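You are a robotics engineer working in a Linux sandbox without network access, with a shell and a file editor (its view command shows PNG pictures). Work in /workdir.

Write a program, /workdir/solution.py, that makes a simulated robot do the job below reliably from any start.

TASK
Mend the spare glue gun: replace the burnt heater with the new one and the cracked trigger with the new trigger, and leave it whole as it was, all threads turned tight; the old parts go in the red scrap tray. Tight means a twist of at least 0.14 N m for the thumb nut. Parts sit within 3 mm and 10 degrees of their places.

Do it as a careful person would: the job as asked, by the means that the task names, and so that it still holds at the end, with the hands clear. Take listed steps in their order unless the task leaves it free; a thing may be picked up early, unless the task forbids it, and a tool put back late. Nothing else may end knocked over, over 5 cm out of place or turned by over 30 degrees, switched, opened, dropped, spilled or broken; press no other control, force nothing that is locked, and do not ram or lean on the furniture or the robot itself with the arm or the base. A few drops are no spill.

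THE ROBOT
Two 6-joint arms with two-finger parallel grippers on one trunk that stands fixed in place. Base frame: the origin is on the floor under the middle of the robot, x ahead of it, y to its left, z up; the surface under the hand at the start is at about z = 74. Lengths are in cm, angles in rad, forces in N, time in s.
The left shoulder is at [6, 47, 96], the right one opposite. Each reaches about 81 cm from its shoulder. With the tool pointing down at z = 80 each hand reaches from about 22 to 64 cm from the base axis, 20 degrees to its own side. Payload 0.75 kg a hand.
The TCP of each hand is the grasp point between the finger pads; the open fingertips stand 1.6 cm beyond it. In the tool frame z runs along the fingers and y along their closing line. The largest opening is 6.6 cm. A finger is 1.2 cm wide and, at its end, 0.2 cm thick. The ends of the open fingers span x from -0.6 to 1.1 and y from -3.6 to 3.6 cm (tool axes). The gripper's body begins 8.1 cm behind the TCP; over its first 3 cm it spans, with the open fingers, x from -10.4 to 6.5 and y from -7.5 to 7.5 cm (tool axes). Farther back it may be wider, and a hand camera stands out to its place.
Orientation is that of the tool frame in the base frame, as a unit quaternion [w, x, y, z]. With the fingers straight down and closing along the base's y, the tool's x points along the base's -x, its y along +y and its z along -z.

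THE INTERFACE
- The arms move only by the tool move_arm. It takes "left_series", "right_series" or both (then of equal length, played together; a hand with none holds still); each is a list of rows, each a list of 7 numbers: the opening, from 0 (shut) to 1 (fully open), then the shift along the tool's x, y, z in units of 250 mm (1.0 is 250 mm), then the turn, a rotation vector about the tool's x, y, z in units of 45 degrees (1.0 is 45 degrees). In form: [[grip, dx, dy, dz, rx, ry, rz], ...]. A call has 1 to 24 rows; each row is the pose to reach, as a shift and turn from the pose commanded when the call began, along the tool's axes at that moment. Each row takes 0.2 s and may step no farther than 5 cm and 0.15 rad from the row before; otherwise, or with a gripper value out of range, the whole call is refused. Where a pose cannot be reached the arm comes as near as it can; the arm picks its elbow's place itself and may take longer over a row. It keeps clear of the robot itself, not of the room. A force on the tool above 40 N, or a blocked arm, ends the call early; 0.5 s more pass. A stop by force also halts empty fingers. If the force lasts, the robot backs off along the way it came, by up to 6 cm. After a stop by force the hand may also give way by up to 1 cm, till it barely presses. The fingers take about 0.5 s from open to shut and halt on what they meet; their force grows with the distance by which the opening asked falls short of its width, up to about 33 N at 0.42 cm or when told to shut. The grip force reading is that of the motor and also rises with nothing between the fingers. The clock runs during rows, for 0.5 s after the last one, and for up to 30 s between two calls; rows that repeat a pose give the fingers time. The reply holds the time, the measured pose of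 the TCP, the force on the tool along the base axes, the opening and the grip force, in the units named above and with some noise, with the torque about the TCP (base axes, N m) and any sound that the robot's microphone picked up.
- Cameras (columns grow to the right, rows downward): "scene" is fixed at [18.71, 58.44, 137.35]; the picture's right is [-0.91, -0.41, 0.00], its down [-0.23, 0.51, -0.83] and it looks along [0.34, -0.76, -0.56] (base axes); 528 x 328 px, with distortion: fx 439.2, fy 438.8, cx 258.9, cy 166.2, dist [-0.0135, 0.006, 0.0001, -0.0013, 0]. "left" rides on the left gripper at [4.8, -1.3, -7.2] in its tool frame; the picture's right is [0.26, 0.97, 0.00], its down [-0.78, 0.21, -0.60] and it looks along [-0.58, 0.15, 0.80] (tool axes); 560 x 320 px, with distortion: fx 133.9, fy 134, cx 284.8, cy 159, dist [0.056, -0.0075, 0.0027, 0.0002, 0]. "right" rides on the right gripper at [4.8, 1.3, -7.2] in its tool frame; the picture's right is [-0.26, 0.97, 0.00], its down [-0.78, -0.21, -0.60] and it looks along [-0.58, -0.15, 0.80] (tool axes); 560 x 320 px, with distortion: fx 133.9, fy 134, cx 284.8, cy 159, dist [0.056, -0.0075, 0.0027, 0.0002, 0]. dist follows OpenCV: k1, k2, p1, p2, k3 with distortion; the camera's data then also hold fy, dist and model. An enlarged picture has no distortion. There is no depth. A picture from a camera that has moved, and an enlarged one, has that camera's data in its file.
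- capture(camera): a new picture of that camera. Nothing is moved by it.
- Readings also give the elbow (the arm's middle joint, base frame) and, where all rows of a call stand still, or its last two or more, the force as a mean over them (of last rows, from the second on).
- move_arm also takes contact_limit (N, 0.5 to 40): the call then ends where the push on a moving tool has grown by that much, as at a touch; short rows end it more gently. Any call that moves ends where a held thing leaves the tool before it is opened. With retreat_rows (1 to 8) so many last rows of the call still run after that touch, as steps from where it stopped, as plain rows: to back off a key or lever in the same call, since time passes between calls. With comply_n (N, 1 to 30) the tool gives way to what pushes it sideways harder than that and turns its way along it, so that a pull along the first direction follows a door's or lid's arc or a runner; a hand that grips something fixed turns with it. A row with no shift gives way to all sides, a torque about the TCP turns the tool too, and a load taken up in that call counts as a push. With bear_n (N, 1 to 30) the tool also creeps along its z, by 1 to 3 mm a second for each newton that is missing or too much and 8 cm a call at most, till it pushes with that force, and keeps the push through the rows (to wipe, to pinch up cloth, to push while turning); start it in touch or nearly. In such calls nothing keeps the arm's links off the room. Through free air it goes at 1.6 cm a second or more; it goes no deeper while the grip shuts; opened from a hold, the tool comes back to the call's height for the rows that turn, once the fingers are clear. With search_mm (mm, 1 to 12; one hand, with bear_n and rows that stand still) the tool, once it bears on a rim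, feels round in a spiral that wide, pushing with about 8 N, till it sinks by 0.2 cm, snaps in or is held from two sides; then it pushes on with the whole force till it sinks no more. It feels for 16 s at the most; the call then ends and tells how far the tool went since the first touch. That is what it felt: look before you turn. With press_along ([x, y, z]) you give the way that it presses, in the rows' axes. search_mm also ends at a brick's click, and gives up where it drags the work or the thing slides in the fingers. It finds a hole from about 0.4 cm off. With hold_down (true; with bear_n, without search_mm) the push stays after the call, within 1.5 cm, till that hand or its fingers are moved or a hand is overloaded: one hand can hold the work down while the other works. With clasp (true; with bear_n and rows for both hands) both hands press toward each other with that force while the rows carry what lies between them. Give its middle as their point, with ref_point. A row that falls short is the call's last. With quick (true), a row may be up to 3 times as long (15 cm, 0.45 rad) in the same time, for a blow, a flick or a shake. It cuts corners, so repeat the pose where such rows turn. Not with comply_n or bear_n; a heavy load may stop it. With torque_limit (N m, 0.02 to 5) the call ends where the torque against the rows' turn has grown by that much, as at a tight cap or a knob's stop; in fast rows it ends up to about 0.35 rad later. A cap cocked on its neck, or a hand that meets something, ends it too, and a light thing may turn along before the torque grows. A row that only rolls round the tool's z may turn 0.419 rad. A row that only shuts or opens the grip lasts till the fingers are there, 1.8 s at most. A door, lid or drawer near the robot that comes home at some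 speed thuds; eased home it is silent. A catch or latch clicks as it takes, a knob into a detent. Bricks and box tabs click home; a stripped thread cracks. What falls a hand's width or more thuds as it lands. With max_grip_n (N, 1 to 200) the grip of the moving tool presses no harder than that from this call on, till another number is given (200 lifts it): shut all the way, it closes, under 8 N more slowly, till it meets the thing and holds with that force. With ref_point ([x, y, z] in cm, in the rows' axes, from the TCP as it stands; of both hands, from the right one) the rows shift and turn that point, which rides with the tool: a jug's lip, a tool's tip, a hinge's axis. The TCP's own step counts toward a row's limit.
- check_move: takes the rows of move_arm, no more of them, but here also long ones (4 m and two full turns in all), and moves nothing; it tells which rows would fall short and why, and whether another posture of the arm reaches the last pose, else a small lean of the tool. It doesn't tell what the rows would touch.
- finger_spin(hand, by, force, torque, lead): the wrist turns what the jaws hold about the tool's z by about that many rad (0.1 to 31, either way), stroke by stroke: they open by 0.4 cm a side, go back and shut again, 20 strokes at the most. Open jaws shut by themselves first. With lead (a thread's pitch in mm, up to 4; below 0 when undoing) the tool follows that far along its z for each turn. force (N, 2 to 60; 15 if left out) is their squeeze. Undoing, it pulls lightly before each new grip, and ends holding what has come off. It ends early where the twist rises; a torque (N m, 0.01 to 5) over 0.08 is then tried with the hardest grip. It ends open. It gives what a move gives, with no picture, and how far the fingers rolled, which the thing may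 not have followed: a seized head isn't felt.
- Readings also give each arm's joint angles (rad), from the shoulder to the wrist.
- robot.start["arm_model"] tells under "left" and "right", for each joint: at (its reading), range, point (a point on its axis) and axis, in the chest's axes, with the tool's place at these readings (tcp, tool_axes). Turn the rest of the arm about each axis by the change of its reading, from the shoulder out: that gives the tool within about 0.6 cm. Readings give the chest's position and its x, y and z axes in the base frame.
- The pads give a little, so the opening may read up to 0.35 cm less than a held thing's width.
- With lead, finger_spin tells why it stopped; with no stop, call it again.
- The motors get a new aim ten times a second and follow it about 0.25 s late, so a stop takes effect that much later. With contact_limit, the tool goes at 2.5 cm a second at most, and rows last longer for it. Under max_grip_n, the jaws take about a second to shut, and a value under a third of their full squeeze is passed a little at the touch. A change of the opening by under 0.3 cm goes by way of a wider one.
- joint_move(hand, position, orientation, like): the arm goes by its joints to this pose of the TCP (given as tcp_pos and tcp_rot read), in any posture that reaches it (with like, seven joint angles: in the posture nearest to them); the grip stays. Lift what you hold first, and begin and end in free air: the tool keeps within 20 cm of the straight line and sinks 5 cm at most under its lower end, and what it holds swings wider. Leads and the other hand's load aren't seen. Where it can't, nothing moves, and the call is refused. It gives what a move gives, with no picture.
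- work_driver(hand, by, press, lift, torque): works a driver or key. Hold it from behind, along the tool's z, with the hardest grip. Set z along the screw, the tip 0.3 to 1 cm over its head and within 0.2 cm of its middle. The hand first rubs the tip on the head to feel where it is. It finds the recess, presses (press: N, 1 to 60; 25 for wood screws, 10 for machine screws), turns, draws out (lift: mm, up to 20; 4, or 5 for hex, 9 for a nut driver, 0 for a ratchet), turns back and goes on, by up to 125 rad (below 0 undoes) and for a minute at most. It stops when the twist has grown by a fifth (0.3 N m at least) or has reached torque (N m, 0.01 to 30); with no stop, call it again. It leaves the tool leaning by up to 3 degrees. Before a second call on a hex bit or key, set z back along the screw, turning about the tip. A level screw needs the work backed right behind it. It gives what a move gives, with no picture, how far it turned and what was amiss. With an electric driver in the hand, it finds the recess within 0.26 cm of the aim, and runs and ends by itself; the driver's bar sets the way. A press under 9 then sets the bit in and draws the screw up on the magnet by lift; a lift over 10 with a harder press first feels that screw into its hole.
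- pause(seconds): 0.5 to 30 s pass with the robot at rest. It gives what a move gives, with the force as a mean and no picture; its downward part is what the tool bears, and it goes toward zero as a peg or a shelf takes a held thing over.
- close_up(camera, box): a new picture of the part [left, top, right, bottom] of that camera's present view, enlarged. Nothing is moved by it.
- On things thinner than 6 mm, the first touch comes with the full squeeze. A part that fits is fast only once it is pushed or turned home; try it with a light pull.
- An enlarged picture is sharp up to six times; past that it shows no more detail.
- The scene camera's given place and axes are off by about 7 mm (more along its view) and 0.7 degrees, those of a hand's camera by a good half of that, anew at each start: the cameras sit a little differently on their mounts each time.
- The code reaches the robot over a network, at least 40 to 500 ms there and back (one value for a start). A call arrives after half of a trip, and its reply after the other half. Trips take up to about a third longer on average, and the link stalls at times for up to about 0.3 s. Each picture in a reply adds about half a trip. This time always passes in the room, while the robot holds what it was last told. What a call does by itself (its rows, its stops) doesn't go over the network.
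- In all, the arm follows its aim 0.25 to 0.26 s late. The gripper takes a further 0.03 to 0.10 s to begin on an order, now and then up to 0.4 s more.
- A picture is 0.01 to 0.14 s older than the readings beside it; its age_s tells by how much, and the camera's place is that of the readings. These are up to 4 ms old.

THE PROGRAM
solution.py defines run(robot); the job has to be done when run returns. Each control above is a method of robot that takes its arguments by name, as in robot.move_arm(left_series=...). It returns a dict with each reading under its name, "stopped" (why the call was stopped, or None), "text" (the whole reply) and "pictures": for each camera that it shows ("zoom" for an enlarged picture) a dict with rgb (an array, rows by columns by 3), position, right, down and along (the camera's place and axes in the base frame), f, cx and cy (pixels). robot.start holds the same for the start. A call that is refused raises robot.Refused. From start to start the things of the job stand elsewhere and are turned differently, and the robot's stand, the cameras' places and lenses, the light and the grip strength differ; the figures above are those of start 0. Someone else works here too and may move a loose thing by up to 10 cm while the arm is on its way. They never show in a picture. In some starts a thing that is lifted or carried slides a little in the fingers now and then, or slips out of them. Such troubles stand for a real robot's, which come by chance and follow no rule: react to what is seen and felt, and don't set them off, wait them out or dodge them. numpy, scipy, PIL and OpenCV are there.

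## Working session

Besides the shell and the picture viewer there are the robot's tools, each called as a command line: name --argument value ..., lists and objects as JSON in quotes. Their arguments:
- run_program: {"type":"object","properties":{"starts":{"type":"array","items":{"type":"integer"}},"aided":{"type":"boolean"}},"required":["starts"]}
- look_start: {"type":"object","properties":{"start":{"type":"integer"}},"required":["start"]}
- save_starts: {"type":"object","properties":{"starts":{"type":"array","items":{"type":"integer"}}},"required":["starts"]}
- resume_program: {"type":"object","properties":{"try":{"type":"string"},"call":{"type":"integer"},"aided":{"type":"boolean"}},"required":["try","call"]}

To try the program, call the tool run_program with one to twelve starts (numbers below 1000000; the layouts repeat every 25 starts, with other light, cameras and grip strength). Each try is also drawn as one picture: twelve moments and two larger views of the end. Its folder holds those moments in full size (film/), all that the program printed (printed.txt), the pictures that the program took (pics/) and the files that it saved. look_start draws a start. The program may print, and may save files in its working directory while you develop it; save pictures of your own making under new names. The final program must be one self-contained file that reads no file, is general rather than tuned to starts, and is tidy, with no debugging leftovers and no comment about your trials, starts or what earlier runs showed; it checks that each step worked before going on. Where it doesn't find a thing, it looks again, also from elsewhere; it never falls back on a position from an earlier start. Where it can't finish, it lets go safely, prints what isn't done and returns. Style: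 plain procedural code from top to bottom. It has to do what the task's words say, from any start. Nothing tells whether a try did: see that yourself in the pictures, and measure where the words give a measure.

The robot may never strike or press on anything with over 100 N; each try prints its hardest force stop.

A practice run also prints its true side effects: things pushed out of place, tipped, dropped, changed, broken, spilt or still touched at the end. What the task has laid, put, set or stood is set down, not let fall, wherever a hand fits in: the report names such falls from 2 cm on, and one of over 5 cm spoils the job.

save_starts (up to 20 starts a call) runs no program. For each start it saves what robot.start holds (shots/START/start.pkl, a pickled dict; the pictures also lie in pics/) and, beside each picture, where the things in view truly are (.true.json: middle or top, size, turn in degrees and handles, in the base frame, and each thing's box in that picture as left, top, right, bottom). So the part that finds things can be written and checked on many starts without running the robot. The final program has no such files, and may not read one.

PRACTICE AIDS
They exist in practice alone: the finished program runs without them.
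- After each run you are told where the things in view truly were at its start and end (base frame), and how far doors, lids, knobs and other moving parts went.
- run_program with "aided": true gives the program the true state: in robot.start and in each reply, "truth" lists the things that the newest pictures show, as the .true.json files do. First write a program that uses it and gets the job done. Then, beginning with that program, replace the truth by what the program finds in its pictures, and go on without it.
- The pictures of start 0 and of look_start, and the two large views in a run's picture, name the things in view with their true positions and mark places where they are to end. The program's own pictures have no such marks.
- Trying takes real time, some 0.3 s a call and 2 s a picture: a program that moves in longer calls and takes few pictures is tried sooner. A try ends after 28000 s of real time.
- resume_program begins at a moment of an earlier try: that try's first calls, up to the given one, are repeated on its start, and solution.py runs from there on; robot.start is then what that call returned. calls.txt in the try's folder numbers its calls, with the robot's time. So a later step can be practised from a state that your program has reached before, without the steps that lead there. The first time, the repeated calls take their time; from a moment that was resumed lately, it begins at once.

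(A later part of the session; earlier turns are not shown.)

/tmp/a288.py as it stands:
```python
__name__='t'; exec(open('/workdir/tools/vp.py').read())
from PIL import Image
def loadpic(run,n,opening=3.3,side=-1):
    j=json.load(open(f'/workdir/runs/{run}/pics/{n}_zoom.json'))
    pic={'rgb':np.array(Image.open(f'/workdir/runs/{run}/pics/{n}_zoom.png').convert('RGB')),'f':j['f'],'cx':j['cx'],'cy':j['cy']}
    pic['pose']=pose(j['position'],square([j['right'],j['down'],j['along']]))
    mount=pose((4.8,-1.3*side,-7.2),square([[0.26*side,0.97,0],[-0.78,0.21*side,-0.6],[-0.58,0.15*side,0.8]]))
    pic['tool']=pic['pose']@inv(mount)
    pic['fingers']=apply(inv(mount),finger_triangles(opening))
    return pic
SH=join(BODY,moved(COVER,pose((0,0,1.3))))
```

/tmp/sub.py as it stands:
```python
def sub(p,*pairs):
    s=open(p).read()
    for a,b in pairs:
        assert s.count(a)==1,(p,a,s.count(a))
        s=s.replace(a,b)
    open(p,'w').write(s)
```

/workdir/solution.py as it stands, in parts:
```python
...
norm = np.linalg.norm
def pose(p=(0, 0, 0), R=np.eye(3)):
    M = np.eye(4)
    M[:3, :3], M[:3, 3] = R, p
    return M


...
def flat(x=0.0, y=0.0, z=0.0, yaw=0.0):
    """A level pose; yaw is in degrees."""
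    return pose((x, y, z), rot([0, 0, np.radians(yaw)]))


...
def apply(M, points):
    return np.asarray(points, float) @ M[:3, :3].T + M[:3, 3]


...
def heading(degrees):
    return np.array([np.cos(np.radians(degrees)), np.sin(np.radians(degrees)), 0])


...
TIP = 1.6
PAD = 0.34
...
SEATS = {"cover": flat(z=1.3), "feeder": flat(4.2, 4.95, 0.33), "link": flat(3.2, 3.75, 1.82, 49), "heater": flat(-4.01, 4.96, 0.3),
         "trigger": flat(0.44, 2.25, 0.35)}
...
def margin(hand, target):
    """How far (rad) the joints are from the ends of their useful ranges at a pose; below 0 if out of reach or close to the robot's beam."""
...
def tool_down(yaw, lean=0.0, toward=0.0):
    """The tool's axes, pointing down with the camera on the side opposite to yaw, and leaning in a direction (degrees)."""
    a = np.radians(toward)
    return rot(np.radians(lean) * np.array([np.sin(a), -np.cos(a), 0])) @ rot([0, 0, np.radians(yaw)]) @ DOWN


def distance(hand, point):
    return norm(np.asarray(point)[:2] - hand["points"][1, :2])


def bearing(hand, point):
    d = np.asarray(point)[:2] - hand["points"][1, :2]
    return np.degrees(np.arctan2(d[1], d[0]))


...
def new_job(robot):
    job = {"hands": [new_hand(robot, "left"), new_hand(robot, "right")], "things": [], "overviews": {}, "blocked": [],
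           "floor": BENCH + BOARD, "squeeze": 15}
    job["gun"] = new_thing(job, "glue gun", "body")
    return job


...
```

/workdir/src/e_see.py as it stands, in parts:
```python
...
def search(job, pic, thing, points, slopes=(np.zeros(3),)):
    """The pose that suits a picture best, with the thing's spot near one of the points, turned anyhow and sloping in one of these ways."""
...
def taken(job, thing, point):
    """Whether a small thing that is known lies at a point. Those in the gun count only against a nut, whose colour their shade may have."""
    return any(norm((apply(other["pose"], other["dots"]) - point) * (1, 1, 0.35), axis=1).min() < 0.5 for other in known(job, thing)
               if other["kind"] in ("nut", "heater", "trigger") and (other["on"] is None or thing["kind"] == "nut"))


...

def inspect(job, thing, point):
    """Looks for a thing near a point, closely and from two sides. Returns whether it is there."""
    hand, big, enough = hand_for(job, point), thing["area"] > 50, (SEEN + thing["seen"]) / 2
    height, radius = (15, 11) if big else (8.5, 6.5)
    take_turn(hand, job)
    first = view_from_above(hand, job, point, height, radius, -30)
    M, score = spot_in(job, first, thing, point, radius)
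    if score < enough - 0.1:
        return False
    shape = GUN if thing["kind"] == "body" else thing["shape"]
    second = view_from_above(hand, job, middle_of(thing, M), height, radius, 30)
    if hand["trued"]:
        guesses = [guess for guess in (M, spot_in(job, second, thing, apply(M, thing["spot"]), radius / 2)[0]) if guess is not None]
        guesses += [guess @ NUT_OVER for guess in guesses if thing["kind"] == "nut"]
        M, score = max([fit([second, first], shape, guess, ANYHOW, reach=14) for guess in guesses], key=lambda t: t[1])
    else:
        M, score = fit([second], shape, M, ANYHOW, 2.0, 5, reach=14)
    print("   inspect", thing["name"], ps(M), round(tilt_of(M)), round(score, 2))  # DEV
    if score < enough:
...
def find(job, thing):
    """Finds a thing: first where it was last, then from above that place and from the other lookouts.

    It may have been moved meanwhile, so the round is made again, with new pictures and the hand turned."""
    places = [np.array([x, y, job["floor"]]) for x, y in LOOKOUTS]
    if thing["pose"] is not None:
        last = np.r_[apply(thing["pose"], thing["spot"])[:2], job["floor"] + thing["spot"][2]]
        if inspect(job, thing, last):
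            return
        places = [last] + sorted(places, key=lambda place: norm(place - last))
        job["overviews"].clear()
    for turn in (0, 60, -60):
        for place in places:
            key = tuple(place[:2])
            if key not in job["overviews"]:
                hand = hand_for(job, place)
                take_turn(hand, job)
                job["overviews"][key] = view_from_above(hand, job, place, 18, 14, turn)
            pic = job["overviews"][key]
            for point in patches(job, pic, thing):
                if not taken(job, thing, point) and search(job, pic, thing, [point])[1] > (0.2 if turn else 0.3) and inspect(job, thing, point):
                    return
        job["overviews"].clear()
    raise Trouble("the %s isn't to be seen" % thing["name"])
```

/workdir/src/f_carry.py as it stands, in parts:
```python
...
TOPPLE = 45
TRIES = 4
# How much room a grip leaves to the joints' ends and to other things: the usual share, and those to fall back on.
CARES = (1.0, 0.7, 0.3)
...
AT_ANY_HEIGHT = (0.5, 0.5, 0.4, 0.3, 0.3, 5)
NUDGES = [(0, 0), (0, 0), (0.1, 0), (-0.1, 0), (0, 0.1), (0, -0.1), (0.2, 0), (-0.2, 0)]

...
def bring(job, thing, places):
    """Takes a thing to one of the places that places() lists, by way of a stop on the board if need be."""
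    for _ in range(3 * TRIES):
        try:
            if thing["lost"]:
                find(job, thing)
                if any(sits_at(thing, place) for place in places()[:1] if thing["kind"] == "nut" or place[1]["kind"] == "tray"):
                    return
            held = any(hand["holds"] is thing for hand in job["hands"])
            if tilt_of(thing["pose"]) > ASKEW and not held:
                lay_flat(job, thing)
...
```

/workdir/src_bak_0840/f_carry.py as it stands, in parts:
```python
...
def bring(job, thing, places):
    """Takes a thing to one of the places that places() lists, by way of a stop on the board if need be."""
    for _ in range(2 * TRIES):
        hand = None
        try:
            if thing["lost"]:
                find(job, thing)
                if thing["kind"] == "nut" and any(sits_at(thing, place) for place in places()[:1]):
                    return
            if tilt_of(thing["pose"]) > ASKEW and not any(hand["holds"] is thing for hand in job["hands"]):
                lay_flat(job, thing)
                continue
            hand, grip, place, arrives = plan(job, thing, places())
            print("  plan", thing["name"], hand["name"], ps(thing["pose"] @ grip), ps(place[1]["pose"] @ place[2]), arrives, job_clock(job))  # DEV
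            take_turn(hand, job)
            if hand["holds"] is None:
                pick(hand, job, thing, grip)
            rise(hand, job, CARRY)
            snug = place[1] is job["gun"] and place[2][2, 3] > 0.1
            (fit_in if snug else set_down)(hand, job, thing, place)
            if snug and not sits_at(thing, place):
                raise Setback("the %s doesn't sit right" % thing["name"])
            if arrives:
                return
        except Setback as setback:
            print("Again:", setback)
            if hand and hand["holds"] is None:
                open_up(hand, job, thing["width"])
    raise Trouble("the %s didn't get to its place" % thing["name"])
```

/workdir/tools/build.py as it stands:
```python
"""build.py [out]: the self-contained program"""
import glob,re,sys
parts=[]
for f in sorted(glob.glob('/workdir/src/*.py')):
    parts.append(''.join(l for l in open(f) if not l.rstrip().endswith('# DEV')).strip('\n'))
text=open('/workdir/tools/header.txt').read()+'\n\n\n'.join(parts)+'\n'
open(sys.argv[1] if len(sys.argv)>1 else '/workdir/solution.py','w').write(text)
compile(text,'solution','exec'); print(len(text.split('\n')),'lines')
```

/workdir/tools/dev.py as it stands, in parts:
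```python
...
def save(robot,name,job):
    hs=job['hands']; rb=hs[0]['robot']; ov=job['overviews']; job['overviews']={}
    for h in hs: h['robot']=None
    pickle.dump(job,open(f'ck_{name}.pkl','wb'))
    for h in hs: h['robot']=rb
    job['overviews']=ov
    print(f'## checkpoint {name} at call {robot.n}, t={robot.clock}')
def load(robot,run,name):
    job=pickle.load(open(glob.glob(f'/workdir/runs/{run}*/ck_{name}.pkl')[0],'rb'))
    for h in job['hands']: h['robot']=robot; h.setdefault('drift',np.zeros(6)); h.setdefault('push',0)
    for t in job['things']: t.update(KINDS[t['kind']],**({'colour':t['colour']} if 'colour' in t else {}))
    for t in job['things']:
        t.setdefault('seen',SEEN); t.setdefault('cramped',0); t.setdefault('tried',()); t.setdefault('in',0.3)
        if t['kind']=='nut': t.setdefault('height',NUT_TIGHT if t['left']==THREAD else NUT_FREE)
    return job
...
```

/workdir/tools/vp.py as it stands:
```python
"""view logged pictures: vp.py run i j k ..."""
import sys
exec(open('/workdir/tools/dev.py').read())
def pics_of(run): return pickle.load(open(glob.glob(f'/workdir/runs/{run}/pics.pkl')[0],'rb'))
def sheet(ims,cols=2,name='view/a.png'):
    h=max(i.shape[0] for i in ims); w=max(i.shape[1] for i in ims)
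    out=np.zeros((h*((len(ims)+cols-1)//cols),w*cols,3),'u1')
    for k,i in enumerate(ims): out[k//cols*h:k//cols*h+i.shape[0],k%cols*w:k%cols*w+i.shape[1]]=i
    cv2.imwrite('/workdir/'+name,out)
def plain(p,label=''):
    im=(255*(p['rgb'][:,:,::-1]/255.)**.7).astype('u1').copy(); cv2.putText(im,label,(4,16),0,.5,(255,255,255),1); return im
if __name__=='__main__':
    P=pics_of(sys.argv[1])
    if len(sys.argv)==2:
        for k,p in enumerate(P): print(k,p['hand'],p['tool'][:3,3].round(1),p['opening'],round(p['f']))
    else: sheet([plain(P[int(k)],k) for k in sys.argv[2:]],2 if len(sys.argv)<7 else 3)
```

```bash
cd /workdir && python3 - <<'E'
exec(open('/tmp/sub.py').read())
sub('src/f_carry.py',
('''NUDGES = [(0, 0), (0, 0), (0.1, 0), (-0.1, 0), (0, 0.1), (0, -0.1), (0.2, 0), (-0.2, 0)]''',
'''NUDGES = [(0, 0), (0, 0), (0.1, 0), (-0.1, 0), (0, 0.1), (0, -0.1), (0.2, 0), (-0.2, 0), (0, 0.22), (0, -0.22),
          (0.17, 0.17), (-0.17, -0.17), (0.17, -0.17), (-0.17, 0.17)]'''),
('TRIES = 4\n','TRIES = 6\n'),('range(3 * TRIES)','range(2 * TRIES)'))
sub('src/e_see.py',
('''def inspect(job, thing, point):
    """Looks for a thing near a point, closely and from two sides. Returns whether it is there."""''',
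'''def inspect(job, thing, point, turn=0.0):
    """Looks for a thing near a point, closely and from either side of a turn of the hand. Returns whether it is there."""'''),
('height, radius, -30)','height, radius, turn - 30)'),
('height, radius, 30)','height, radius, turn + 30)'),
('''                if not taken(job, thing, point) and search(job, pic, thing, [point])[1] > (0.2 if turn else 0.3) and inspect(job, thing, point):
                    return
''','''                likely = not taken(job, thing, point) and search(job, pic, thing, [point])[1] > (0.2 if turn else 0.3)
                if likely and inspect(job, thing, point, 1.3 * min(turn, 0) if turn < 0 else 0):
                    return
'''))
E
grep -n "TRIES" src/*.py
```

```text
src/f_carry.py:7:TRIES = 6
src/f_carry.py:461:    for _ in range(2 * TRIES):
src/h_job.py:46:    for _ in range(TRIES):
```

```bash
cd /workdir && python3 - <<'E'
exec(open('/tmp/sub.py').read())
sub('src/e_see.py',
('inspect(job, thing, point, 1.3 * min(turn, 0) if turn < 0 else 0)','inspect(job, thing, point, close_turn)'),
('    for turn in (0, 60, -60):\n','    for turn, close_turn in ((0, 0), (60, 0), (-60, -80), (30, 80)):\n'))
E
python3 tools/build.py && diff sol_v4.py solution.py; python3 - <<'E'
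import pickle,numpy as np
exec(open('/workdir/solution.py').read())
class R: pass
rb=R(); rb.start=pickle.load(open('/workdir/shots/288/start.pkl','rb'))
job=new_job(rb)
for hand in job['hands']:
  for pt in ((52,-3),(35,-10),(45,-30),(40,15)):
    out=[]
    for turn in (-110,-50,50,110):
        point=np.array([*pt,75.2]); way, far = bearing(hand, point), distance(hand, point)
        tool = pose((*(point[:2] + heading(way)[:2] * min(1.8, 63 - far)), 75.2 + 8.5), tool_down(way + turn, np.clip(2 * (far - 53), 0, 22), way))
        n=0
        for _ in range(15):
            if margin(hand, tool) < 0: tool = pose(-heading(way)) @ tool; n+=1
        out.append((n,round(float(margin(hand,tool)),2)))
    print(hand['name'],pt,round(far),out)
E
```

```text
1978 lines
1074,1075c1074,1075
< def inspect(job, thing, point):
<     """Looks for a thing near a point, closely and from two sides. Returns whether it is there."""
---
> def inspect(job, thing, point, turn=0.0):
>     """Looks for a thing near a point, closely and from either side of a turn of the hand. Returns whether it is there."""
1079c1079
<     first = view_from_above(hand, job, point, height, radius, -30)
---
>     first = view_from_above(hand, job, point, height, radius, turn - 30)
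1084c1084
<     second = view_from_above(hand, job, middle_of(thing, M), height, radius, 30)
---
>     second = view_from_above(hand, job, middle_of(thing, M), height, radius, turn + 30)
1115c1115
<     for turn in (0, 60, -60):
---
>     for turn, close_turn in ((0, 0), (60, 0), (-60, -80), (30, 80)):
1124c1124,1125
<                 if not taken(job, thing, point) and search(job, pic, thing, [point])[1] > (0.2 if turn else 0.3) and inspect(job, thing, point):
---
>                 likely = not taken(job, thing, point) and search(job, pic, thing, [point])[1] > (0.2 if turn else 0.3)
>                 if likely and inspect(job, thing, point, close_turn):
1136c1137
< TRIES = 4
---
> TRIES = 6
1275c1276,1277
< NUDGES = [(0, 0), (0, 0), (0.1, 0), (-0.1, 0), (0, 0.1), (0, -0.1), (0.2, 0), (-0.2, 0)]
---
> NUDGES = [(0, 0), (0, 0), (0.1, 0), (-0.1, 0), (0, 0.1), (0, -0.1), (0.2, 0), (-0.2, 0), (0, 0.22), (0, -0.22),
>           (0.17, 0.17), (-0.17, -0.17), (0.17, -0.17), (-0.17, 0.17)]
1579c1581
<     for _ in range(3 * TRIES):
---
>     for _ in range(2 * TRIES):
1740c1742,1745
<     turn_to(hand, nut, last, lean, lift, max_grip_n=force)
---
>     if not seen:
>         play(hand, [], max_grip_n=force)
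>     if hand["opening"] > 1.4:
>         turn_to(hand, nut, last, lean, lift, max_grip_n=force)
1746a1752,1761
> def see_seat(hand, job, nut, *guesses):
>     """Where a free nut would sit on its stud, going by the gun. Few of its edges may show, so it is sought from several guesses and heights."""
>     shape = moved(outside_of(job, job["gun"])[0], inv(flat(*nut["stud"], NUT_FREE)))
>     pic = close_view(hand, around(guesses[0][:3, 3], 5))
>     tries = [fit([pic], shape, raised(guess, z), (0.3, 0.3, 0.5, 3, 3, 1.5), 0.4, 1, [(NUT, nut["pose"])], 14)
>              for guess in guesses for z in (-0.25, 0, 0.25)]
>     M = max(tries, key=lambda t: t[1] - 0.2 * min(norm((t[0] - guess)[:3, 3]) for guess in guesses))[0]
>     return flat(*M[:3, 3], yaw_of(M))
> 
> 
1748,1753c1763,1768
<     """Lifts a nut, gripped at this pose of the tool, little by little. Where the gun comes along, puts both back and returns True."""
<     gun, seat, spread = job["gun"], flat(*nut["stud"], NUT_FREE), (0.3, 0.3, 0.5, 3, 3, 1.5)
<     start, view = raised(grip, max(miss_of(hand, grip)[1], 0)), around(nut["pose"][:3, 3], 5)
<     shape = moved(outside_of(job, gun)[0], inv(seat))
<     before = fit([close_view(hand, view)], shape, gun["pose"] @ seat, spread, 0.4, 1, [(NUT, nut["pose"])], 14)[0]
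<     in_hand = inv(start) @ flat(*before[:3, 3], yaw_of(before))
---
>     """Lifts a nut, gripped at this pose of the tool, little by little. Where the gun comes along, puts both back and returns True.
> 
>     A nut that then stands higher over the gun than before has come off after all, and is lifted again."""
>     start, seat = raised(grip, max(miss_of(hand, grip)[1], 0)), job["gun"]["pose"] @ flat(*nut["stud"], NUT_FREE)
>     seat = see_seat(hand, job, nut, seat, hand["at"] @ inv(grip) @ seat)
>     in_hand = inv(hand["at"]) @ seat
1755c1770
<         nut["pose"] = hand["at"] @ in_hand
---
>         nut["pose"] = seat
1757,1764c1772,1781
<     for height in np.arange(0.45, 2, 0.25):
<         glide(hand, raised(start, height), free=False, straight=True)
<         lift = miss_of(hand, start)[1]
<         if lift > 0.35:
<             pic = close_view(hand, view)
<             fits = [fit([pic], shape, guess, spread, 0.4, 1, [(NUT, nut["pose"])], 14) for guess in (before, hand["at"] @ in_hand)]
<             risen = max(fits, key=lambda t: t[1])[0][2, 3] - before[2, 3]
<             if risen > 0.5 * lift:
---
> 
>     def gap():
>         carried = hand["at"] @ in_hand
>         return carried[2, 3] - see_seat(hand, job, nut, seat, carried)[2, 3]
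> 
>     for _ in range(3):
>         for height in np.arange(0.45, 2, 0.25):
>             glide(hand, raised(start, height), free=False, straight=True)
>             lift = miss_of(hand, start)[1]
>             if lift > 0.35 and gap() < 0.5 * lift:
1768c1785,1787
<     glide(hand, grip, free=False, straight=True)
---
>         glide(hand, grip, free=False, straight=True)
>         if gap() < 0.25:
>             break
left (52, -3) 68 [(0, 0.27), (0, 0.27), (0, 0.27), (0, 0.27)]
left (35, -10) 64 [(0, 0.19), (0, 0.27), (0, 0.27), (0, 0.27)]
left (45, -30) 86 [(0, 0.19), (0, 0.27), (0, 0.27), (0, 0.27)]
left (40, 15) 47 [(0, 0.4), (0, 0.4), (0, 0.4), (0, 0.4)]
right (52, -3) 64 [(0, 0.26), (0, 0.26), (0, 0.26), (0, 0.26)]
right (35, -10) 47 [(0, 0.4), (0, 0.4), (0, 0.4), (0, 0.32)]
right (45, -30) 43 [(0, 0.35), (0, 0.35), (0, 0.35), (0, 0.35)]
right (40, 15) 71 [(0, 0.27), (0, 0.27), (0, 0.27), (0, 0.19)]
```

run_program --starts '[313,290,291,292,293]'

```text
start 313: the program ran to its end; ended at 1174 s after 692 calls; force stops 0; side effects: none; picture: runs/054_start313/film.png
truly, at the start (base frame, cm): new heater middle [32.5, -11.4, 76.2], turned -83.0 degrees; new trigger middle [54.3, 5.6, 76.2], turned -175.0 degrees; glue gun cover middle [43.2, -0.7, 77.3], turned -90.0 degrees; thumb nut middle [49.4, -1.5, 78.7], turned -90.0 degrees; thumb nut middle [38.8, -6.2, 78.7], turned -90.0 degrees; cracked trigger middle [43.2, -1.6, 76.4], turned -90.0 degrees; red scrap tray top [33.5, -28.5, 75.6], turned 90.0 degrees; red scrap tray middle [33.5, -28.5, 76.4], turned -90.0 degrees; beige project board middle [40.5, 0.0, 75.0], turned -90.0 degrees; glue gun body middle [43.2, -0.8, 77.1], turned -90.0 degrees; glue gun leaflet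 middle [71.9, -2.9, 87.3], turned -88.0 degrees
truly, at the end (base frame, cm): new heater middle [48.3, 4.4, 76.5], turned -91.0 degrees; new trigger middle [43.2, -1.5, 76.4], turned -94.0 degrees; glue gun cover middle [43.2, -0.8, 77.3], turned -91.0 degrees; thumb nut middle [49.4, -1.6, 78.7], turned 70.0 degrees; thumb nut middle [38.7, -6.1, 78.7], turned 109.0 degrees; burnt heater middle [34.2, -24.8, 76.6], turned 0.0 degrees; cracked trigger middle [35.4, -31.8, 76.6], turned -89.0 degrees; red scrap tray top [33.5, -28.5, 75.6], turned 90.0 degrees; red scrap tray middle [33.5, -28.5, 76.4], turned -90.0 degrees
The glue gun is mended.

start 290: the program ran to its end; ended at 1265 s after 714 calls; force stops 0; side effects: none; picture: runs/054_start290/film.png
truly, at the start (base frame, cm): new heater middle [50.0, -15.6, 76.2], turned -105.0 degrees; new trigger middle [30.6, -17.2, 76.2], turned 108.0 degrees; glue gun cover middle [43.2, -0.7, 77.3], turned -90.0 degrees; thumb nut middle [49.4, -1.5, 78.7], turned -90.0 degrees; thumb nut middle [38.8, -6.2, 78.7], turned -90.0 degrees; burnt heater middle [48.2, 4.4, 76.5], turned -90.0 degrees; cracked trigger middle [43.2, -1.6, 76.4], turned -90.0 degrees; red scrap tray top [33.5, -28.5, 75.6], turned 90.0 degrees; beige project board middle [40.5, 0.0, 75.0], turned -90.0 degrees; glue gun body middle [43.2, -0.8, 77.1], turned -90.0 degrees; red scrap tray middle [33.5, -28.5, 76.4], turned -90.0 degrees; glue gun leaflet middle [72.8, -3.3, 87.3], turned -80.0 degrees
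truly, at the end (base frame, cm): new heater middle [48.3, 4.3, 76.5], turned -91.0 degrees; new trigger middle [43.2, -1.7, 76.4], turned -89.0 degrees; glue gun cover middle [43.2, -0.8, 77.3], turned -91.0 degrees; thumb nut middle [49.4, -1.6, 78.7], turned -96.0 degrees; thumb nut middle [38.7, -6.1, 78.7], turned 102.0 degrees; burnt heater middle [34.1, -25.0, 76.6], turned 0.0 degrees; cracked trigger middle [35.7, -31.9, 76.6], turned -89.0 degrees; red scrap tray top [33.5, -28.5, 75.6], turned 90.0 degrees; red scrap tray middle [33.5, -28.5, 76.4], turned -90.0 degrees
The glue gun is mended.

start 291: the program ran to its end; ended at 1110 s after 679 calls; force stops 0; side effects: none; picture: runs/054_start291/film.png
truly, at the start (base frame, cm): new heater middle [53.8, -21.0, 76.2], turned -64.0 degrees; new trigger middle [50.2, -31.7, 76.2], turned -96.0 degrees; glue gun cover middle [43.2, -0.7, 77.3], turned -90.0 degrees; thumb nut middle [49.4, -1.5, 78.7], turned -90.0 degrees; thumb nut middle [38.8, -6.2, 78.7], turned -90.0 degrees; burnt heater middle [48.2, 4.4, 76.5], turned -90.0 degrees; cracked trigger middle [43.2, -1.6, 76.4], turned -90.0 degrees; red scrap tray top [33.5, -28.5, 75.6], turned 90.0 degrees; red scrap tray middle [33.5, -28.5, 76.4], turned -90.0 degrees; beige project board middle [40.5, 0.0, 75.0], turned -90.0 degrees; glue gun body middle [43.2, -0.8, 77.1], turned -90.0 degrees
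truly, at the end (base frame, cm): new heater middle [48.3, 4.3, 76.5], turned -92.0 degrees; new trigger middle [43.2, -1.4, 76.4], turned -95.0 degrees; glue gun cover middle [43.2, -0.7, 77.3], turned -91.0 degrees; thumb nut middle [49.4, -1.6, 78.7], turned -70.0 degrees; thumb nut middle [38.7, -6.1, 78.7], turned 97.0 degrees; burnt heater middle [34.2, -24.8, 76.6], turned 0.0 degrees; cracked trigger middle [35.7, -31.8, 76.6], turned -89.0 degrees; red scrap tray top [33.5, -28.5, 75.6], turned 90.0 degrees; red scrap tray middle [33.5, -28.5, 76.4], turned -90.0 degrees
The glue gun is mended.

start 292: the program ran to its end; ended at 890 s after 600 calls; force stops 0; side effects: none; picture: runs/054_start292/film.png
truly, at the start (base frame, cm): new heater middle [42.8, -17.3, 76.2], turned 1.0 degrees; new trigger middle [50.7, -26.9, 76.2], turned -115.0 degrees; glue gun cover middle [43.2, -5.7, 77.3], turned -90.0 degrees; thumb nut middle [49.4, -6.5, 78.7], turned -90.0 degrees; thumb nut middle [38.8, -11.2, 78.7], turned -90.0 degrees; burnt heater middle [48.2, -0.6, 76.5], turned -90.0 degrees; cracked trigger middle [43.2, -6.6, 76.4], turned -90.0 degrees; red scrap tray top [33.5, -33.5, 75.6], turned 90.0 degrees; beige project board middle [40.5, -5.0, 75.0], turned -90.0 degrees; glue gun body middle [43.2, -5.8, 77.1], turned -90.0 degrees; red scrap tray middle [33.5, -33.5, 76.4], turned -90.0 degrees
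truly, at the end (base frame, cm): new heater middle [48.3, -0.6, 76.5], turned -90.0 degrees; new trigger middle [43.2, -6.5, 76.4], turned -92.0 degrees; glue gun cover middle [43.3, -5.7, 77.3], turned -91.0 degrees; thumb nut middle [49.4, -6.6, 78.7], turned 134.0 degrees; thumb nut middle [38.7, -11.1, 78.7], turned 94.0 degrees; burnt heater middle [34.3, -29.9, 76.6], turned 0.0 degrees; cracked trigger middle [35.6, -37.0, 76.6], turned -91.0 degrees; red scrap tray top [33.5, -33.5, 75.6], turned 90.0 degrees; red scrap tray middle [33.5, -33.5, 76.4], turned -90.0 degrees; glue gun body middle [43.3, -5.7, 77.1], turned -91.0 degrees
The glue gun is mended.

start 293: the program ran to its end; ended at 1082 s after 704 calls; force stops 0; side effects: none; picture: runs/054_start293/film.png
truly, at the start (base frame, cm): new heater middle [53.3, -33.3, 76.2], turned -170.0 degrees; new trigger middle [46.7, -27.4, 76.2], turned 85.0 degrees; glue gun cover middle [43.2, -0.7, 77.3], turned -90.0 degrees; thumb nut middle [49.4, -1.5, 78.7], turned -90.0 degrees; thumb nut middle [38.8, -6.2, 78.7], turned -90.0 degrees; burnt heater middle [48.2, 4.4, 76.5], turned -90.0 degrees; cracked trigger middle [43.2, -1.6, 76.4], turned -90.0 degrees; red scrap tray top [33.5, -28.5, 75.6], turned 90.0 degrees; red scrap tray middle [33.5, -28.5, 76.4], turned -90.0 degrees; glue gun body middle [43.2, -0.8, 77.1], turned -90.0 degrees; beige project board middle [40.5, 0.0, 75.0], turned -90.0 degrees
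truly, at the end (base frame, cm): new heater middle [48.3, 4.3, 76.5], turned -91.0 degrees; new trigger middle [43.2, -1.5, 76.4], turned -94.0 degrees; glue gun cover middle [43.2, -0.7, 77.3], turned -91.0 degrees; thumb nut middle [49.4, -1.6, 78.7], turned -54.0 degrees; thumb nut middle [38.7, -6.1, 78.7], turned 100.0 degrees; burnt heater middle [34.2, -25.0, 76.6], turned 0.0 degrees; cracked trigger middle [35.7, -31.9, 76.6], turned -90.0 degrees; red scrap tray top [33.5, -28.5, 75.6], turned 90.0 degrees; red scrap tray middle [33.5, -28.5, 76.4], turned -90.0 degrees
Again: the fingers closed too high or too low on the burnt heater
The glue gun is mended.
```

```bash
cd /workdir && cmp solution.py runs/054_start313/solution.py && echo "same file" && cp solution.py sol_v5.py && cat > /tmp/linkpic.py <<'E'
"""the last close-up before the cover is fetched again: the picture that shows most of the link on its pins"""
import sys,glob,json
__name__='t'; exec(open('/workdir/tools/vp.py').read())
from PIL import Image, ImageDraw
runs=sys.argv[1:]; W,H=420,240
S=Image.new('RGB',(W*3,H*len(runs)))
for r,run in enumerate(runs):
    calls=[l.split() for l in open(f'/workdir/runs/{run}/calls.txt') if l[0].isdigit()]
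    C=[int(c[0]) for c in calls if c[3]=='close_up']
    pics=sorted(glob.glob(f'/workdir/runs/{run}/pics/*_zoom.png'))
    pairs=[k for k in range(1,len(C)) if C[k]==C[k-1]+1]
    def silver_red(f):
        a=np.array(Image.open(f).convert('RGB')).astype(float)+4
        return ((a[...,0]/a[...,1]>1.6)&(a[...,0]/a[...,2]>2.6)).mean(), ((a[...,1]/a[...,0]>1.3)).mean()
    # the feeder is looked at right after the trigger: two close-ups in a row with orange and green in view
    cand=[k for k in pairs if C[k]>0.4*len(calls) and C[k]<0.8*len(calls) and silver_red(pics[k])[0]>0.004 and silver_red(pics[k])[1]>0.1]
    k=cand[0]
    j=k+1
    while C[j+1]-C[j]!=4 or j<k+4: j+=1
    for i,n in enumerate((j-1,j,j+2)):
        im=Image.open(pics[n]).convert('RGB').resize((W,H)); ImageDraw.Draw(im).text((4,4),run[-3:]+' '+pics[n][-12:-9],fill=(255,255,0)); S.paste(im,(i*W,r*H))
S.save('/workdir/view/a.png')
E
python3 /tmp/linkpic.py 054_start313 054_start290 054_start291 054_start292 054_start293
```

```text
same file
```

View /workdir/view/a.png

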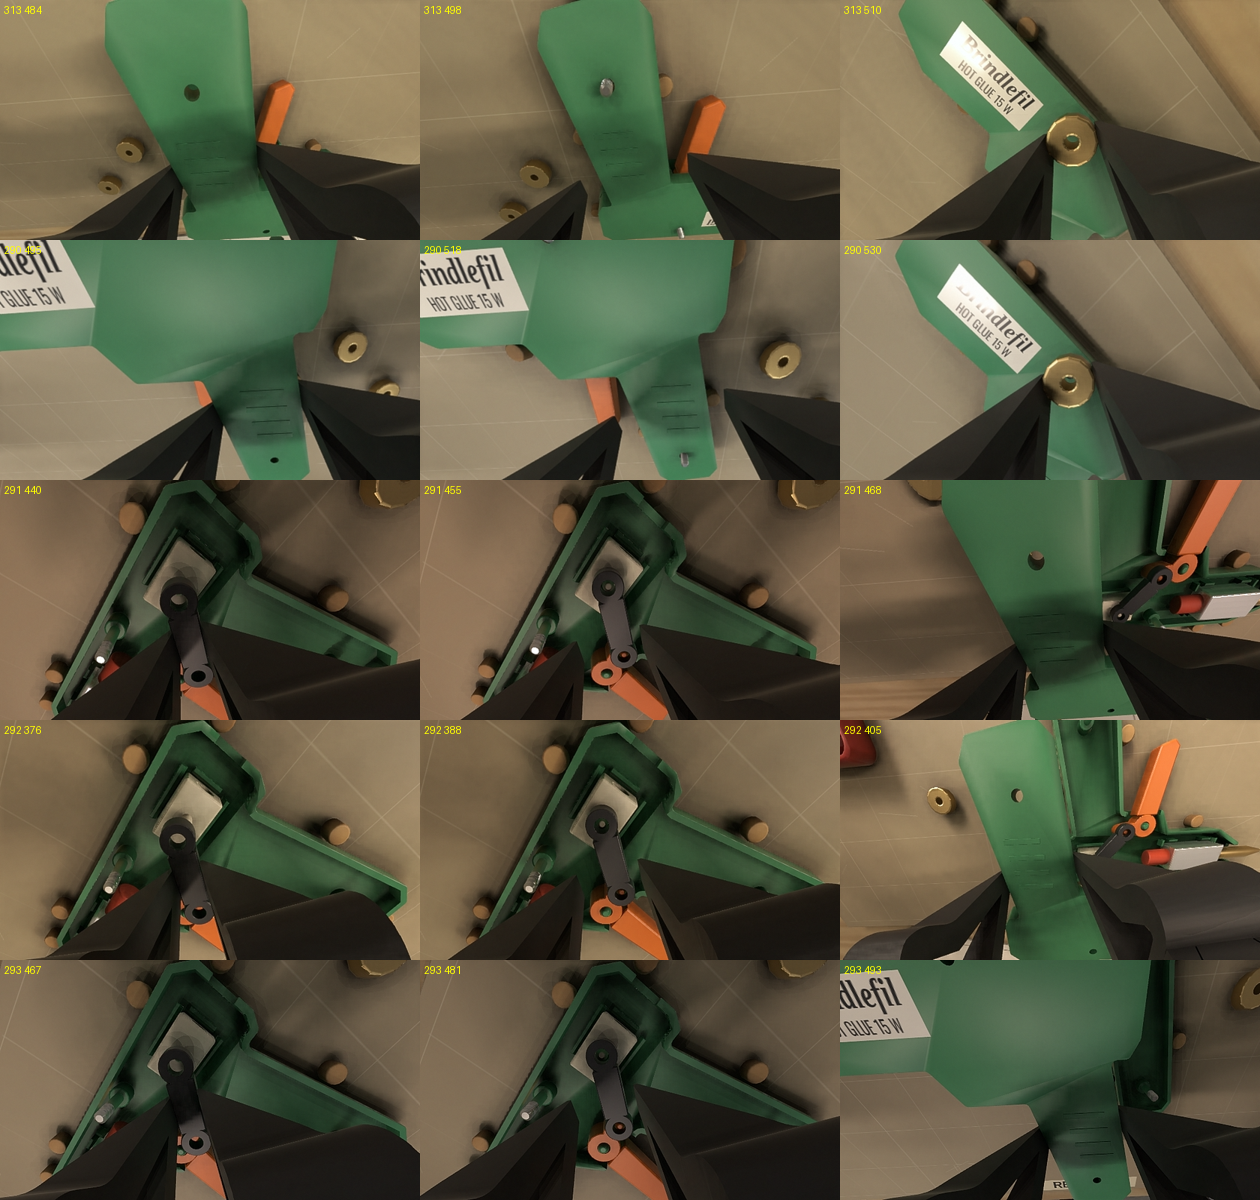

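run_program --starts '[294,295,296,297,298]'

```text
start 294: the program ran to its end; ended at 1119 s after 760 calls; force stops 0; side effects: none; picture: runs/055_start294/film.png
truly, at the start (base frame, cm): new heater middle [44.3, -30.9, 76.2], turned 107.0 degrees; new trigger middle [48.0, -14.0, 76.2], turned 176.0 degrees; glue gun cover middle [43.2, -0.7, 77.3], turned -90.0 degrees; thumb nut middle [49.4, -1.5, 78.7], turned -90.0 degrees; thumb nut middle [38.8, -6.2, 78.7], turned -90.0 degrees; burnt heater middle [48.2, 4.4, 76.5], turned -90.0 degrees; cracked trigger middle [43.2, -1.6, 76.4], turned -90.0 degrees; red scrap tray top [33.5, -28.5, 75.6], turned 90.0 degrees; red scrap tray middle [33.5, -28.5, 76.4], turned -90.0 degrees; beige project board middle [40.5, 0.0, 75.0], turned -90.0 degrees; glue gun body middle [43.2, -0.8, 77.1], turned -90.0 degrees; glue gun leaflet middle [72.6, -6.4, 87.3], turned -89.0 degrees
truly, at the end (base frame, cm): new heater middle [48.3, 4.3, 76.5], turned -92.0 degrees; new trigger middle [43.2, -1.4, 76.4], turned -96.0 degrees; glue gun cover middle [43.2, -0.7, 77.3], turned -91.0 degrees; thumb nut middle [49.4, -1.6, 78.7], turned 50.0 degrees; thumb nut middle [38.7, -6.1, 78.7], turned 101.0 degrees; burnt heater middle [34.2, -24.9, 76.6], turned 0.0 degrees; cracked trigger middle [35.7, -31.8, 76.6], turned -89.0 degrees; red scrap tray top [33.5, -28.5, 75.6], turned 90.0 degrees; red scrap tray middle [33.5, -28.5, 76.4], turned -90.0 degrees
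Again: the upper nut slipped out of the fingers
Again: no hand gets a grip on the upper nut as it lies
The glue gun is mended.

start 295: the program ran to its end; ended at 1190 s after 756 calls; force stops 0; side effects: none; picture: runs/055_start295/film.png
truly, at the start (base frame, cm): new heater middle [59.4, -29.0, 75.4], turned 138.0 degrees; new trigger middle [48.2, -13.7, 76.2], turned -55.0 degrees; glue gun cover middle [43.2, -0.7, 77.3], turned -90.0 degrees; thumb nut middle [49.4, -1.5, 78.7], turned -90.0 degrees; thumb nut middle [38.8, -6.2, 78.7], turned -90.0 degrees; burnt heater middle [48.2, 4.4, 76.5], turned -90.0 degrees; cracked trigger middle [43.2, -1.6, 76.4], turned -90.0 degrees; red scrap tray top [33.5, -28.5, 75.6], turned 90.0 degrees; beige project board middle [40.5, 0.0, 75.0], turned -90.0 degrees; glue gun body middle [43.2, -0.8, 77.1], turned -90.0 degrees; red scrap tray middle [33.5, -28.5, 76.4], turned -90.0 degrees; glue gun leaflet middle [71.6, 4.4, 87.3], turned -93.0 degrees
truly, at the end (base frame, cm): new trigger middle [43.2, -1.5, 76.4], turned -93.0 degrees; glue gun cover middle [43.2, -0.7, 77.3], turned -91.0 degrees; thumb nut middle [49.4, -1.6, 78.7], turned 97.0 degrees; thumb nut middle [38.7, -6.1, 78.7], turned 110.0 degrees; burnt heater middle [34.2, -24.9, 76.6], turned 0.0 degrees; cracked trigger middle [35.8, -31.9, 76.6], turned -90.0 degrees; red scrap tray top [33.5, -28.5, 75.6], turned 90.0 degrees; red scrap tray middle [33.5, -28.5, 76.4], turned -90.0 degrees
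The glue gun is mended.

start 296: the program ran to its end; ended at 1436 s after 773 calls; force stops 0; side effects: none; picture: runs/055_start296/film.png
truly, at the start (base frame, cm): new heater middle [29.6, -7.4, 76.2], turned -115.0 degrees; new trigger middle [42.8, -15.6, 76.2], turned 11.0 degrees; glue gun cover middle [43.2, -0.7, 77.3], turned -90.0 degrees; thumb nut middle [49.4, -1.5, 78.7], turned -90.0 degrees; thumb nut middle [38.8, -6.2, 78.7], turned -90.0 degrees; burnt heater middle [48.2, 4.4, 76.5], turned -90.0 degrees; cracked trigger middle [43.2, -1.6, 76.4], turned -90.0 degrees; red scrap tray top [33.5, -28.5, 75.6], turned 90.0 degrees; red scrap tray middle [33.5, -28.5, 76.4], turned -90.0 degrees; beige project board middle [40.5, 0.0, 75.0], turned -90.0 degrees; glue gun body middle [43.2, -0.8, 77.1], turned -90.0 degrees
truly, at the end (base frame, cm): new heater middle [48.2, 4.3, 76.5], turned -91.0 degrees; new trigger middle [43.1, -1.5, 76.4], turned -95.0 degrees; glue gun cover middle [43.2, -0.8, 77.3], turned -91.0 degrees; thumb nut middle [49.4, -1.6, 78.7], turned -176.0 degrees; thumb nut middle [38.7, -6.1, 78.7], turned 99.0 degrees; burnt heater middle [34.1, -25.0, 76.6], turned 0.0 degrees; cracked trigger middle [35.8, -31.9, 76.6], turned -89.0 degrees; red scrap tray top [33.5, -28.5, 75.6], turned 90.0 degrees; red scrap tray middle [33.5, -28.5, 76.4], turned -90.0 degrees
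The glue gun is mended.

start 297: the program ran to its end; ended at 1147 s after 701 calls; force stops 0; side effects: none; picture: runs/055_start297/film.png
truly, at the start (base frame, cm): new heater middle [33.2, -12.3, 76.2], turned 178.0 degrees; new trigger middle [49.5, -28.1, 76.2], turned 82.0 degrees; glue gun cover middle [43.2, -0.7, 77.3], turned -90.0 degrees; thumb nut middle [49.4, -1.5, 78.7], turned -90.0 degrees; thumb nut middle [38.8, -6.2, 78.7], turned -90.0 degrees; burnt heater middle [48.2, 4.4, 76.5], turned -90.0 degrees; cracked trigger middle [43.2, -1.6, 76.4], turned -90.0 degrees; red scrap tray top [33.5, -28.5, 75.6], turned 90.0 degrees; red scrap tray middle [33.5, -28.5, 76.4], turned -90.0 degrees; beige project board middle [40.5, 0.0, 75.0], turned -90.0 degrees; glue gun body middle [43.2, -0.8, 77.1], turned -90.0 degrees; glue gun leaflet middle [71.6, -5.6, 87.3], turned -85.0 degrees
truly, at the end (base frame, cm): new heater middle [48.3, 4.3, 76.5], turned -91.0 degrees; new trigger middle [43.2, -1.5, 76.4], turned -94.0 degrees; glue gun cover middle [43.2, -0.7, 77.3], turned -91.0 degrees; thumb nut middle [49.4, -1.6, 78.7], turned 58.0 degrees; thumb nut middle [38.7, -6.1, 78.7], turned 101.0 degrees; burnt heater middle [34.4, -24.9, 76.6], turned 0.0 degrees; cracked trigger middle [35.6, -32.0, 76.6], turned -90.0 degrees; red scrap tray top [33.5, -28.5, 75.6], turned 90.0 degrees; red scrap tray middle [33.5, -28.5, 76.4], turned -90.0 degrees
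The glue gun is mended.

start 298: the program ran to its end; ended at 1085 s after 707 calls; force stops 0; side effects: none; picture: runs/055_start298/film.png
truly, at the start (base frame, cm): new heater middle [51.0, -30.6, 76.2], turned 81.0 degrees; new trigger middle [41.9, -13.8, 76.2], turned 85.0 degrees; glue gun cover middle [43.2, -0.7, 77.3], turned -90.0 degrees; thumb nut middle [49.4, -1.5, 78.7], turned -90.0 degrees; thumb nut middle [38.8, -6.2, 78.7], turned -90.0 degrees; burnt heater middle [48.2, 4.4, 76.5], turned -90.0 degrees; cracked trigger middle [43.2, -1.6, 76.4], turned -90.0 degrees; red scrap tray top [33.5, -28.5, 75.6], turned 90.0 degrees; red scrap tray middle [33.5, -28.5, 76.4], turned -90.0 degrees; beige project board middle [40.5, 0.0, 75.0], turned -90.0 degrees; glue gun body middle [43.2, -0.8, 77.1], turned -90.0 degrees; glue gun leaflet middle [70.3, -3.8, 87.3], turned -88.0 degrees
truly, at the end (base frame, cm): new heater middle [48.3, 4.4, 76.5], turned -91.0 degrees; new trigger middle [43.2, -1.6, 76.4], turned -90.0 degrees; glue gun cover middle [43.3, -0.7, 77.3], turned -91.0 degrees; thumb nut middle [49.4, -1.6, 78.7], turned -96.0 degrees; thumb nut middle [38.7, -6.1, 78.7], turned 104.0 degrees; burnt heater middle [34.3, -24.8, 76.6], turned 0.0 degrees; cracked trigger middle [35.7, -31.8, 76.6], turned -92.0 degrees; red scrap tray top [33.5, -28.5, 75.6], turned 90.0 degrees; red scrap tray middle [33.5, -28.5, 76.4], turned -90.0 degrees
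The glue gun is mended.
```

```bash
cd /workdir && cmp solution.py runs/055_start298/solution.py && echo "same file" && cat > /tmp/linkpic.py <<'E'
"""the last close-up with the open fingers over the link in the gun"""
import sys,glob,json
exec(open('/tmp/a288.py').read())
from PIL import Image, ImageDraw
runs=sys.argv[1:]; W,H=420,240
S=Image.new('RGB',(W*3,H*((len(runs)+2)//3)))
G=flat(43.25,-0.75,75.2,-90); L=(G@SEATS['link'])[:3,3]
for r,run in enumerate(runs):
    names=[f[-12:-9] for f in sorted(glob.glob(f'/workdir/runs/{run}/pics/*_zoom.png'))]
    hit=[]
    for n in names:
        p=loadpic(run,n); tip=apply(p['tool'],(PAD,0,TIP)); a=p['rgb'].astype(float)+4
        if norm((tip-L)[:2])<1.9 and tip[2]<81.5 and ((a[...,0]/a[...,1]>1.6)&(a[...,0]/a[...,2]>2.4)).mean()>0.002 and 380<int(n)<560: hit.append(n)
    print(run,hit)
    im=Image.open(f'/workdir/runs/{run}/pics/{hit[-1]}_zoom.png').convert('RGB').resize((W,H)); ImageDraw.Draw(im).text((4,4),run[-3:]+' '+hit[-1],fill=(255,255,0)); S.paste(im,(r%3*W,r//3*H))
S.save('/workdir/view/a.png')
E
python3 /tmp/linkpic.py 054_start313 054_start290 055_start294 055_start295 055_start296 055_start297 055_start298
```

```text
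same file
054_start313 ['449', '453', '467']
054_start290 ['457', '460', '475']
055_start294 ['480', '484', '500']
055_start295 ['469', '473', '483']
055_start296 ['463', '466', '473']
055_start297 ['456', '459', '472']
055_start298 ['424', '427', '437']
```

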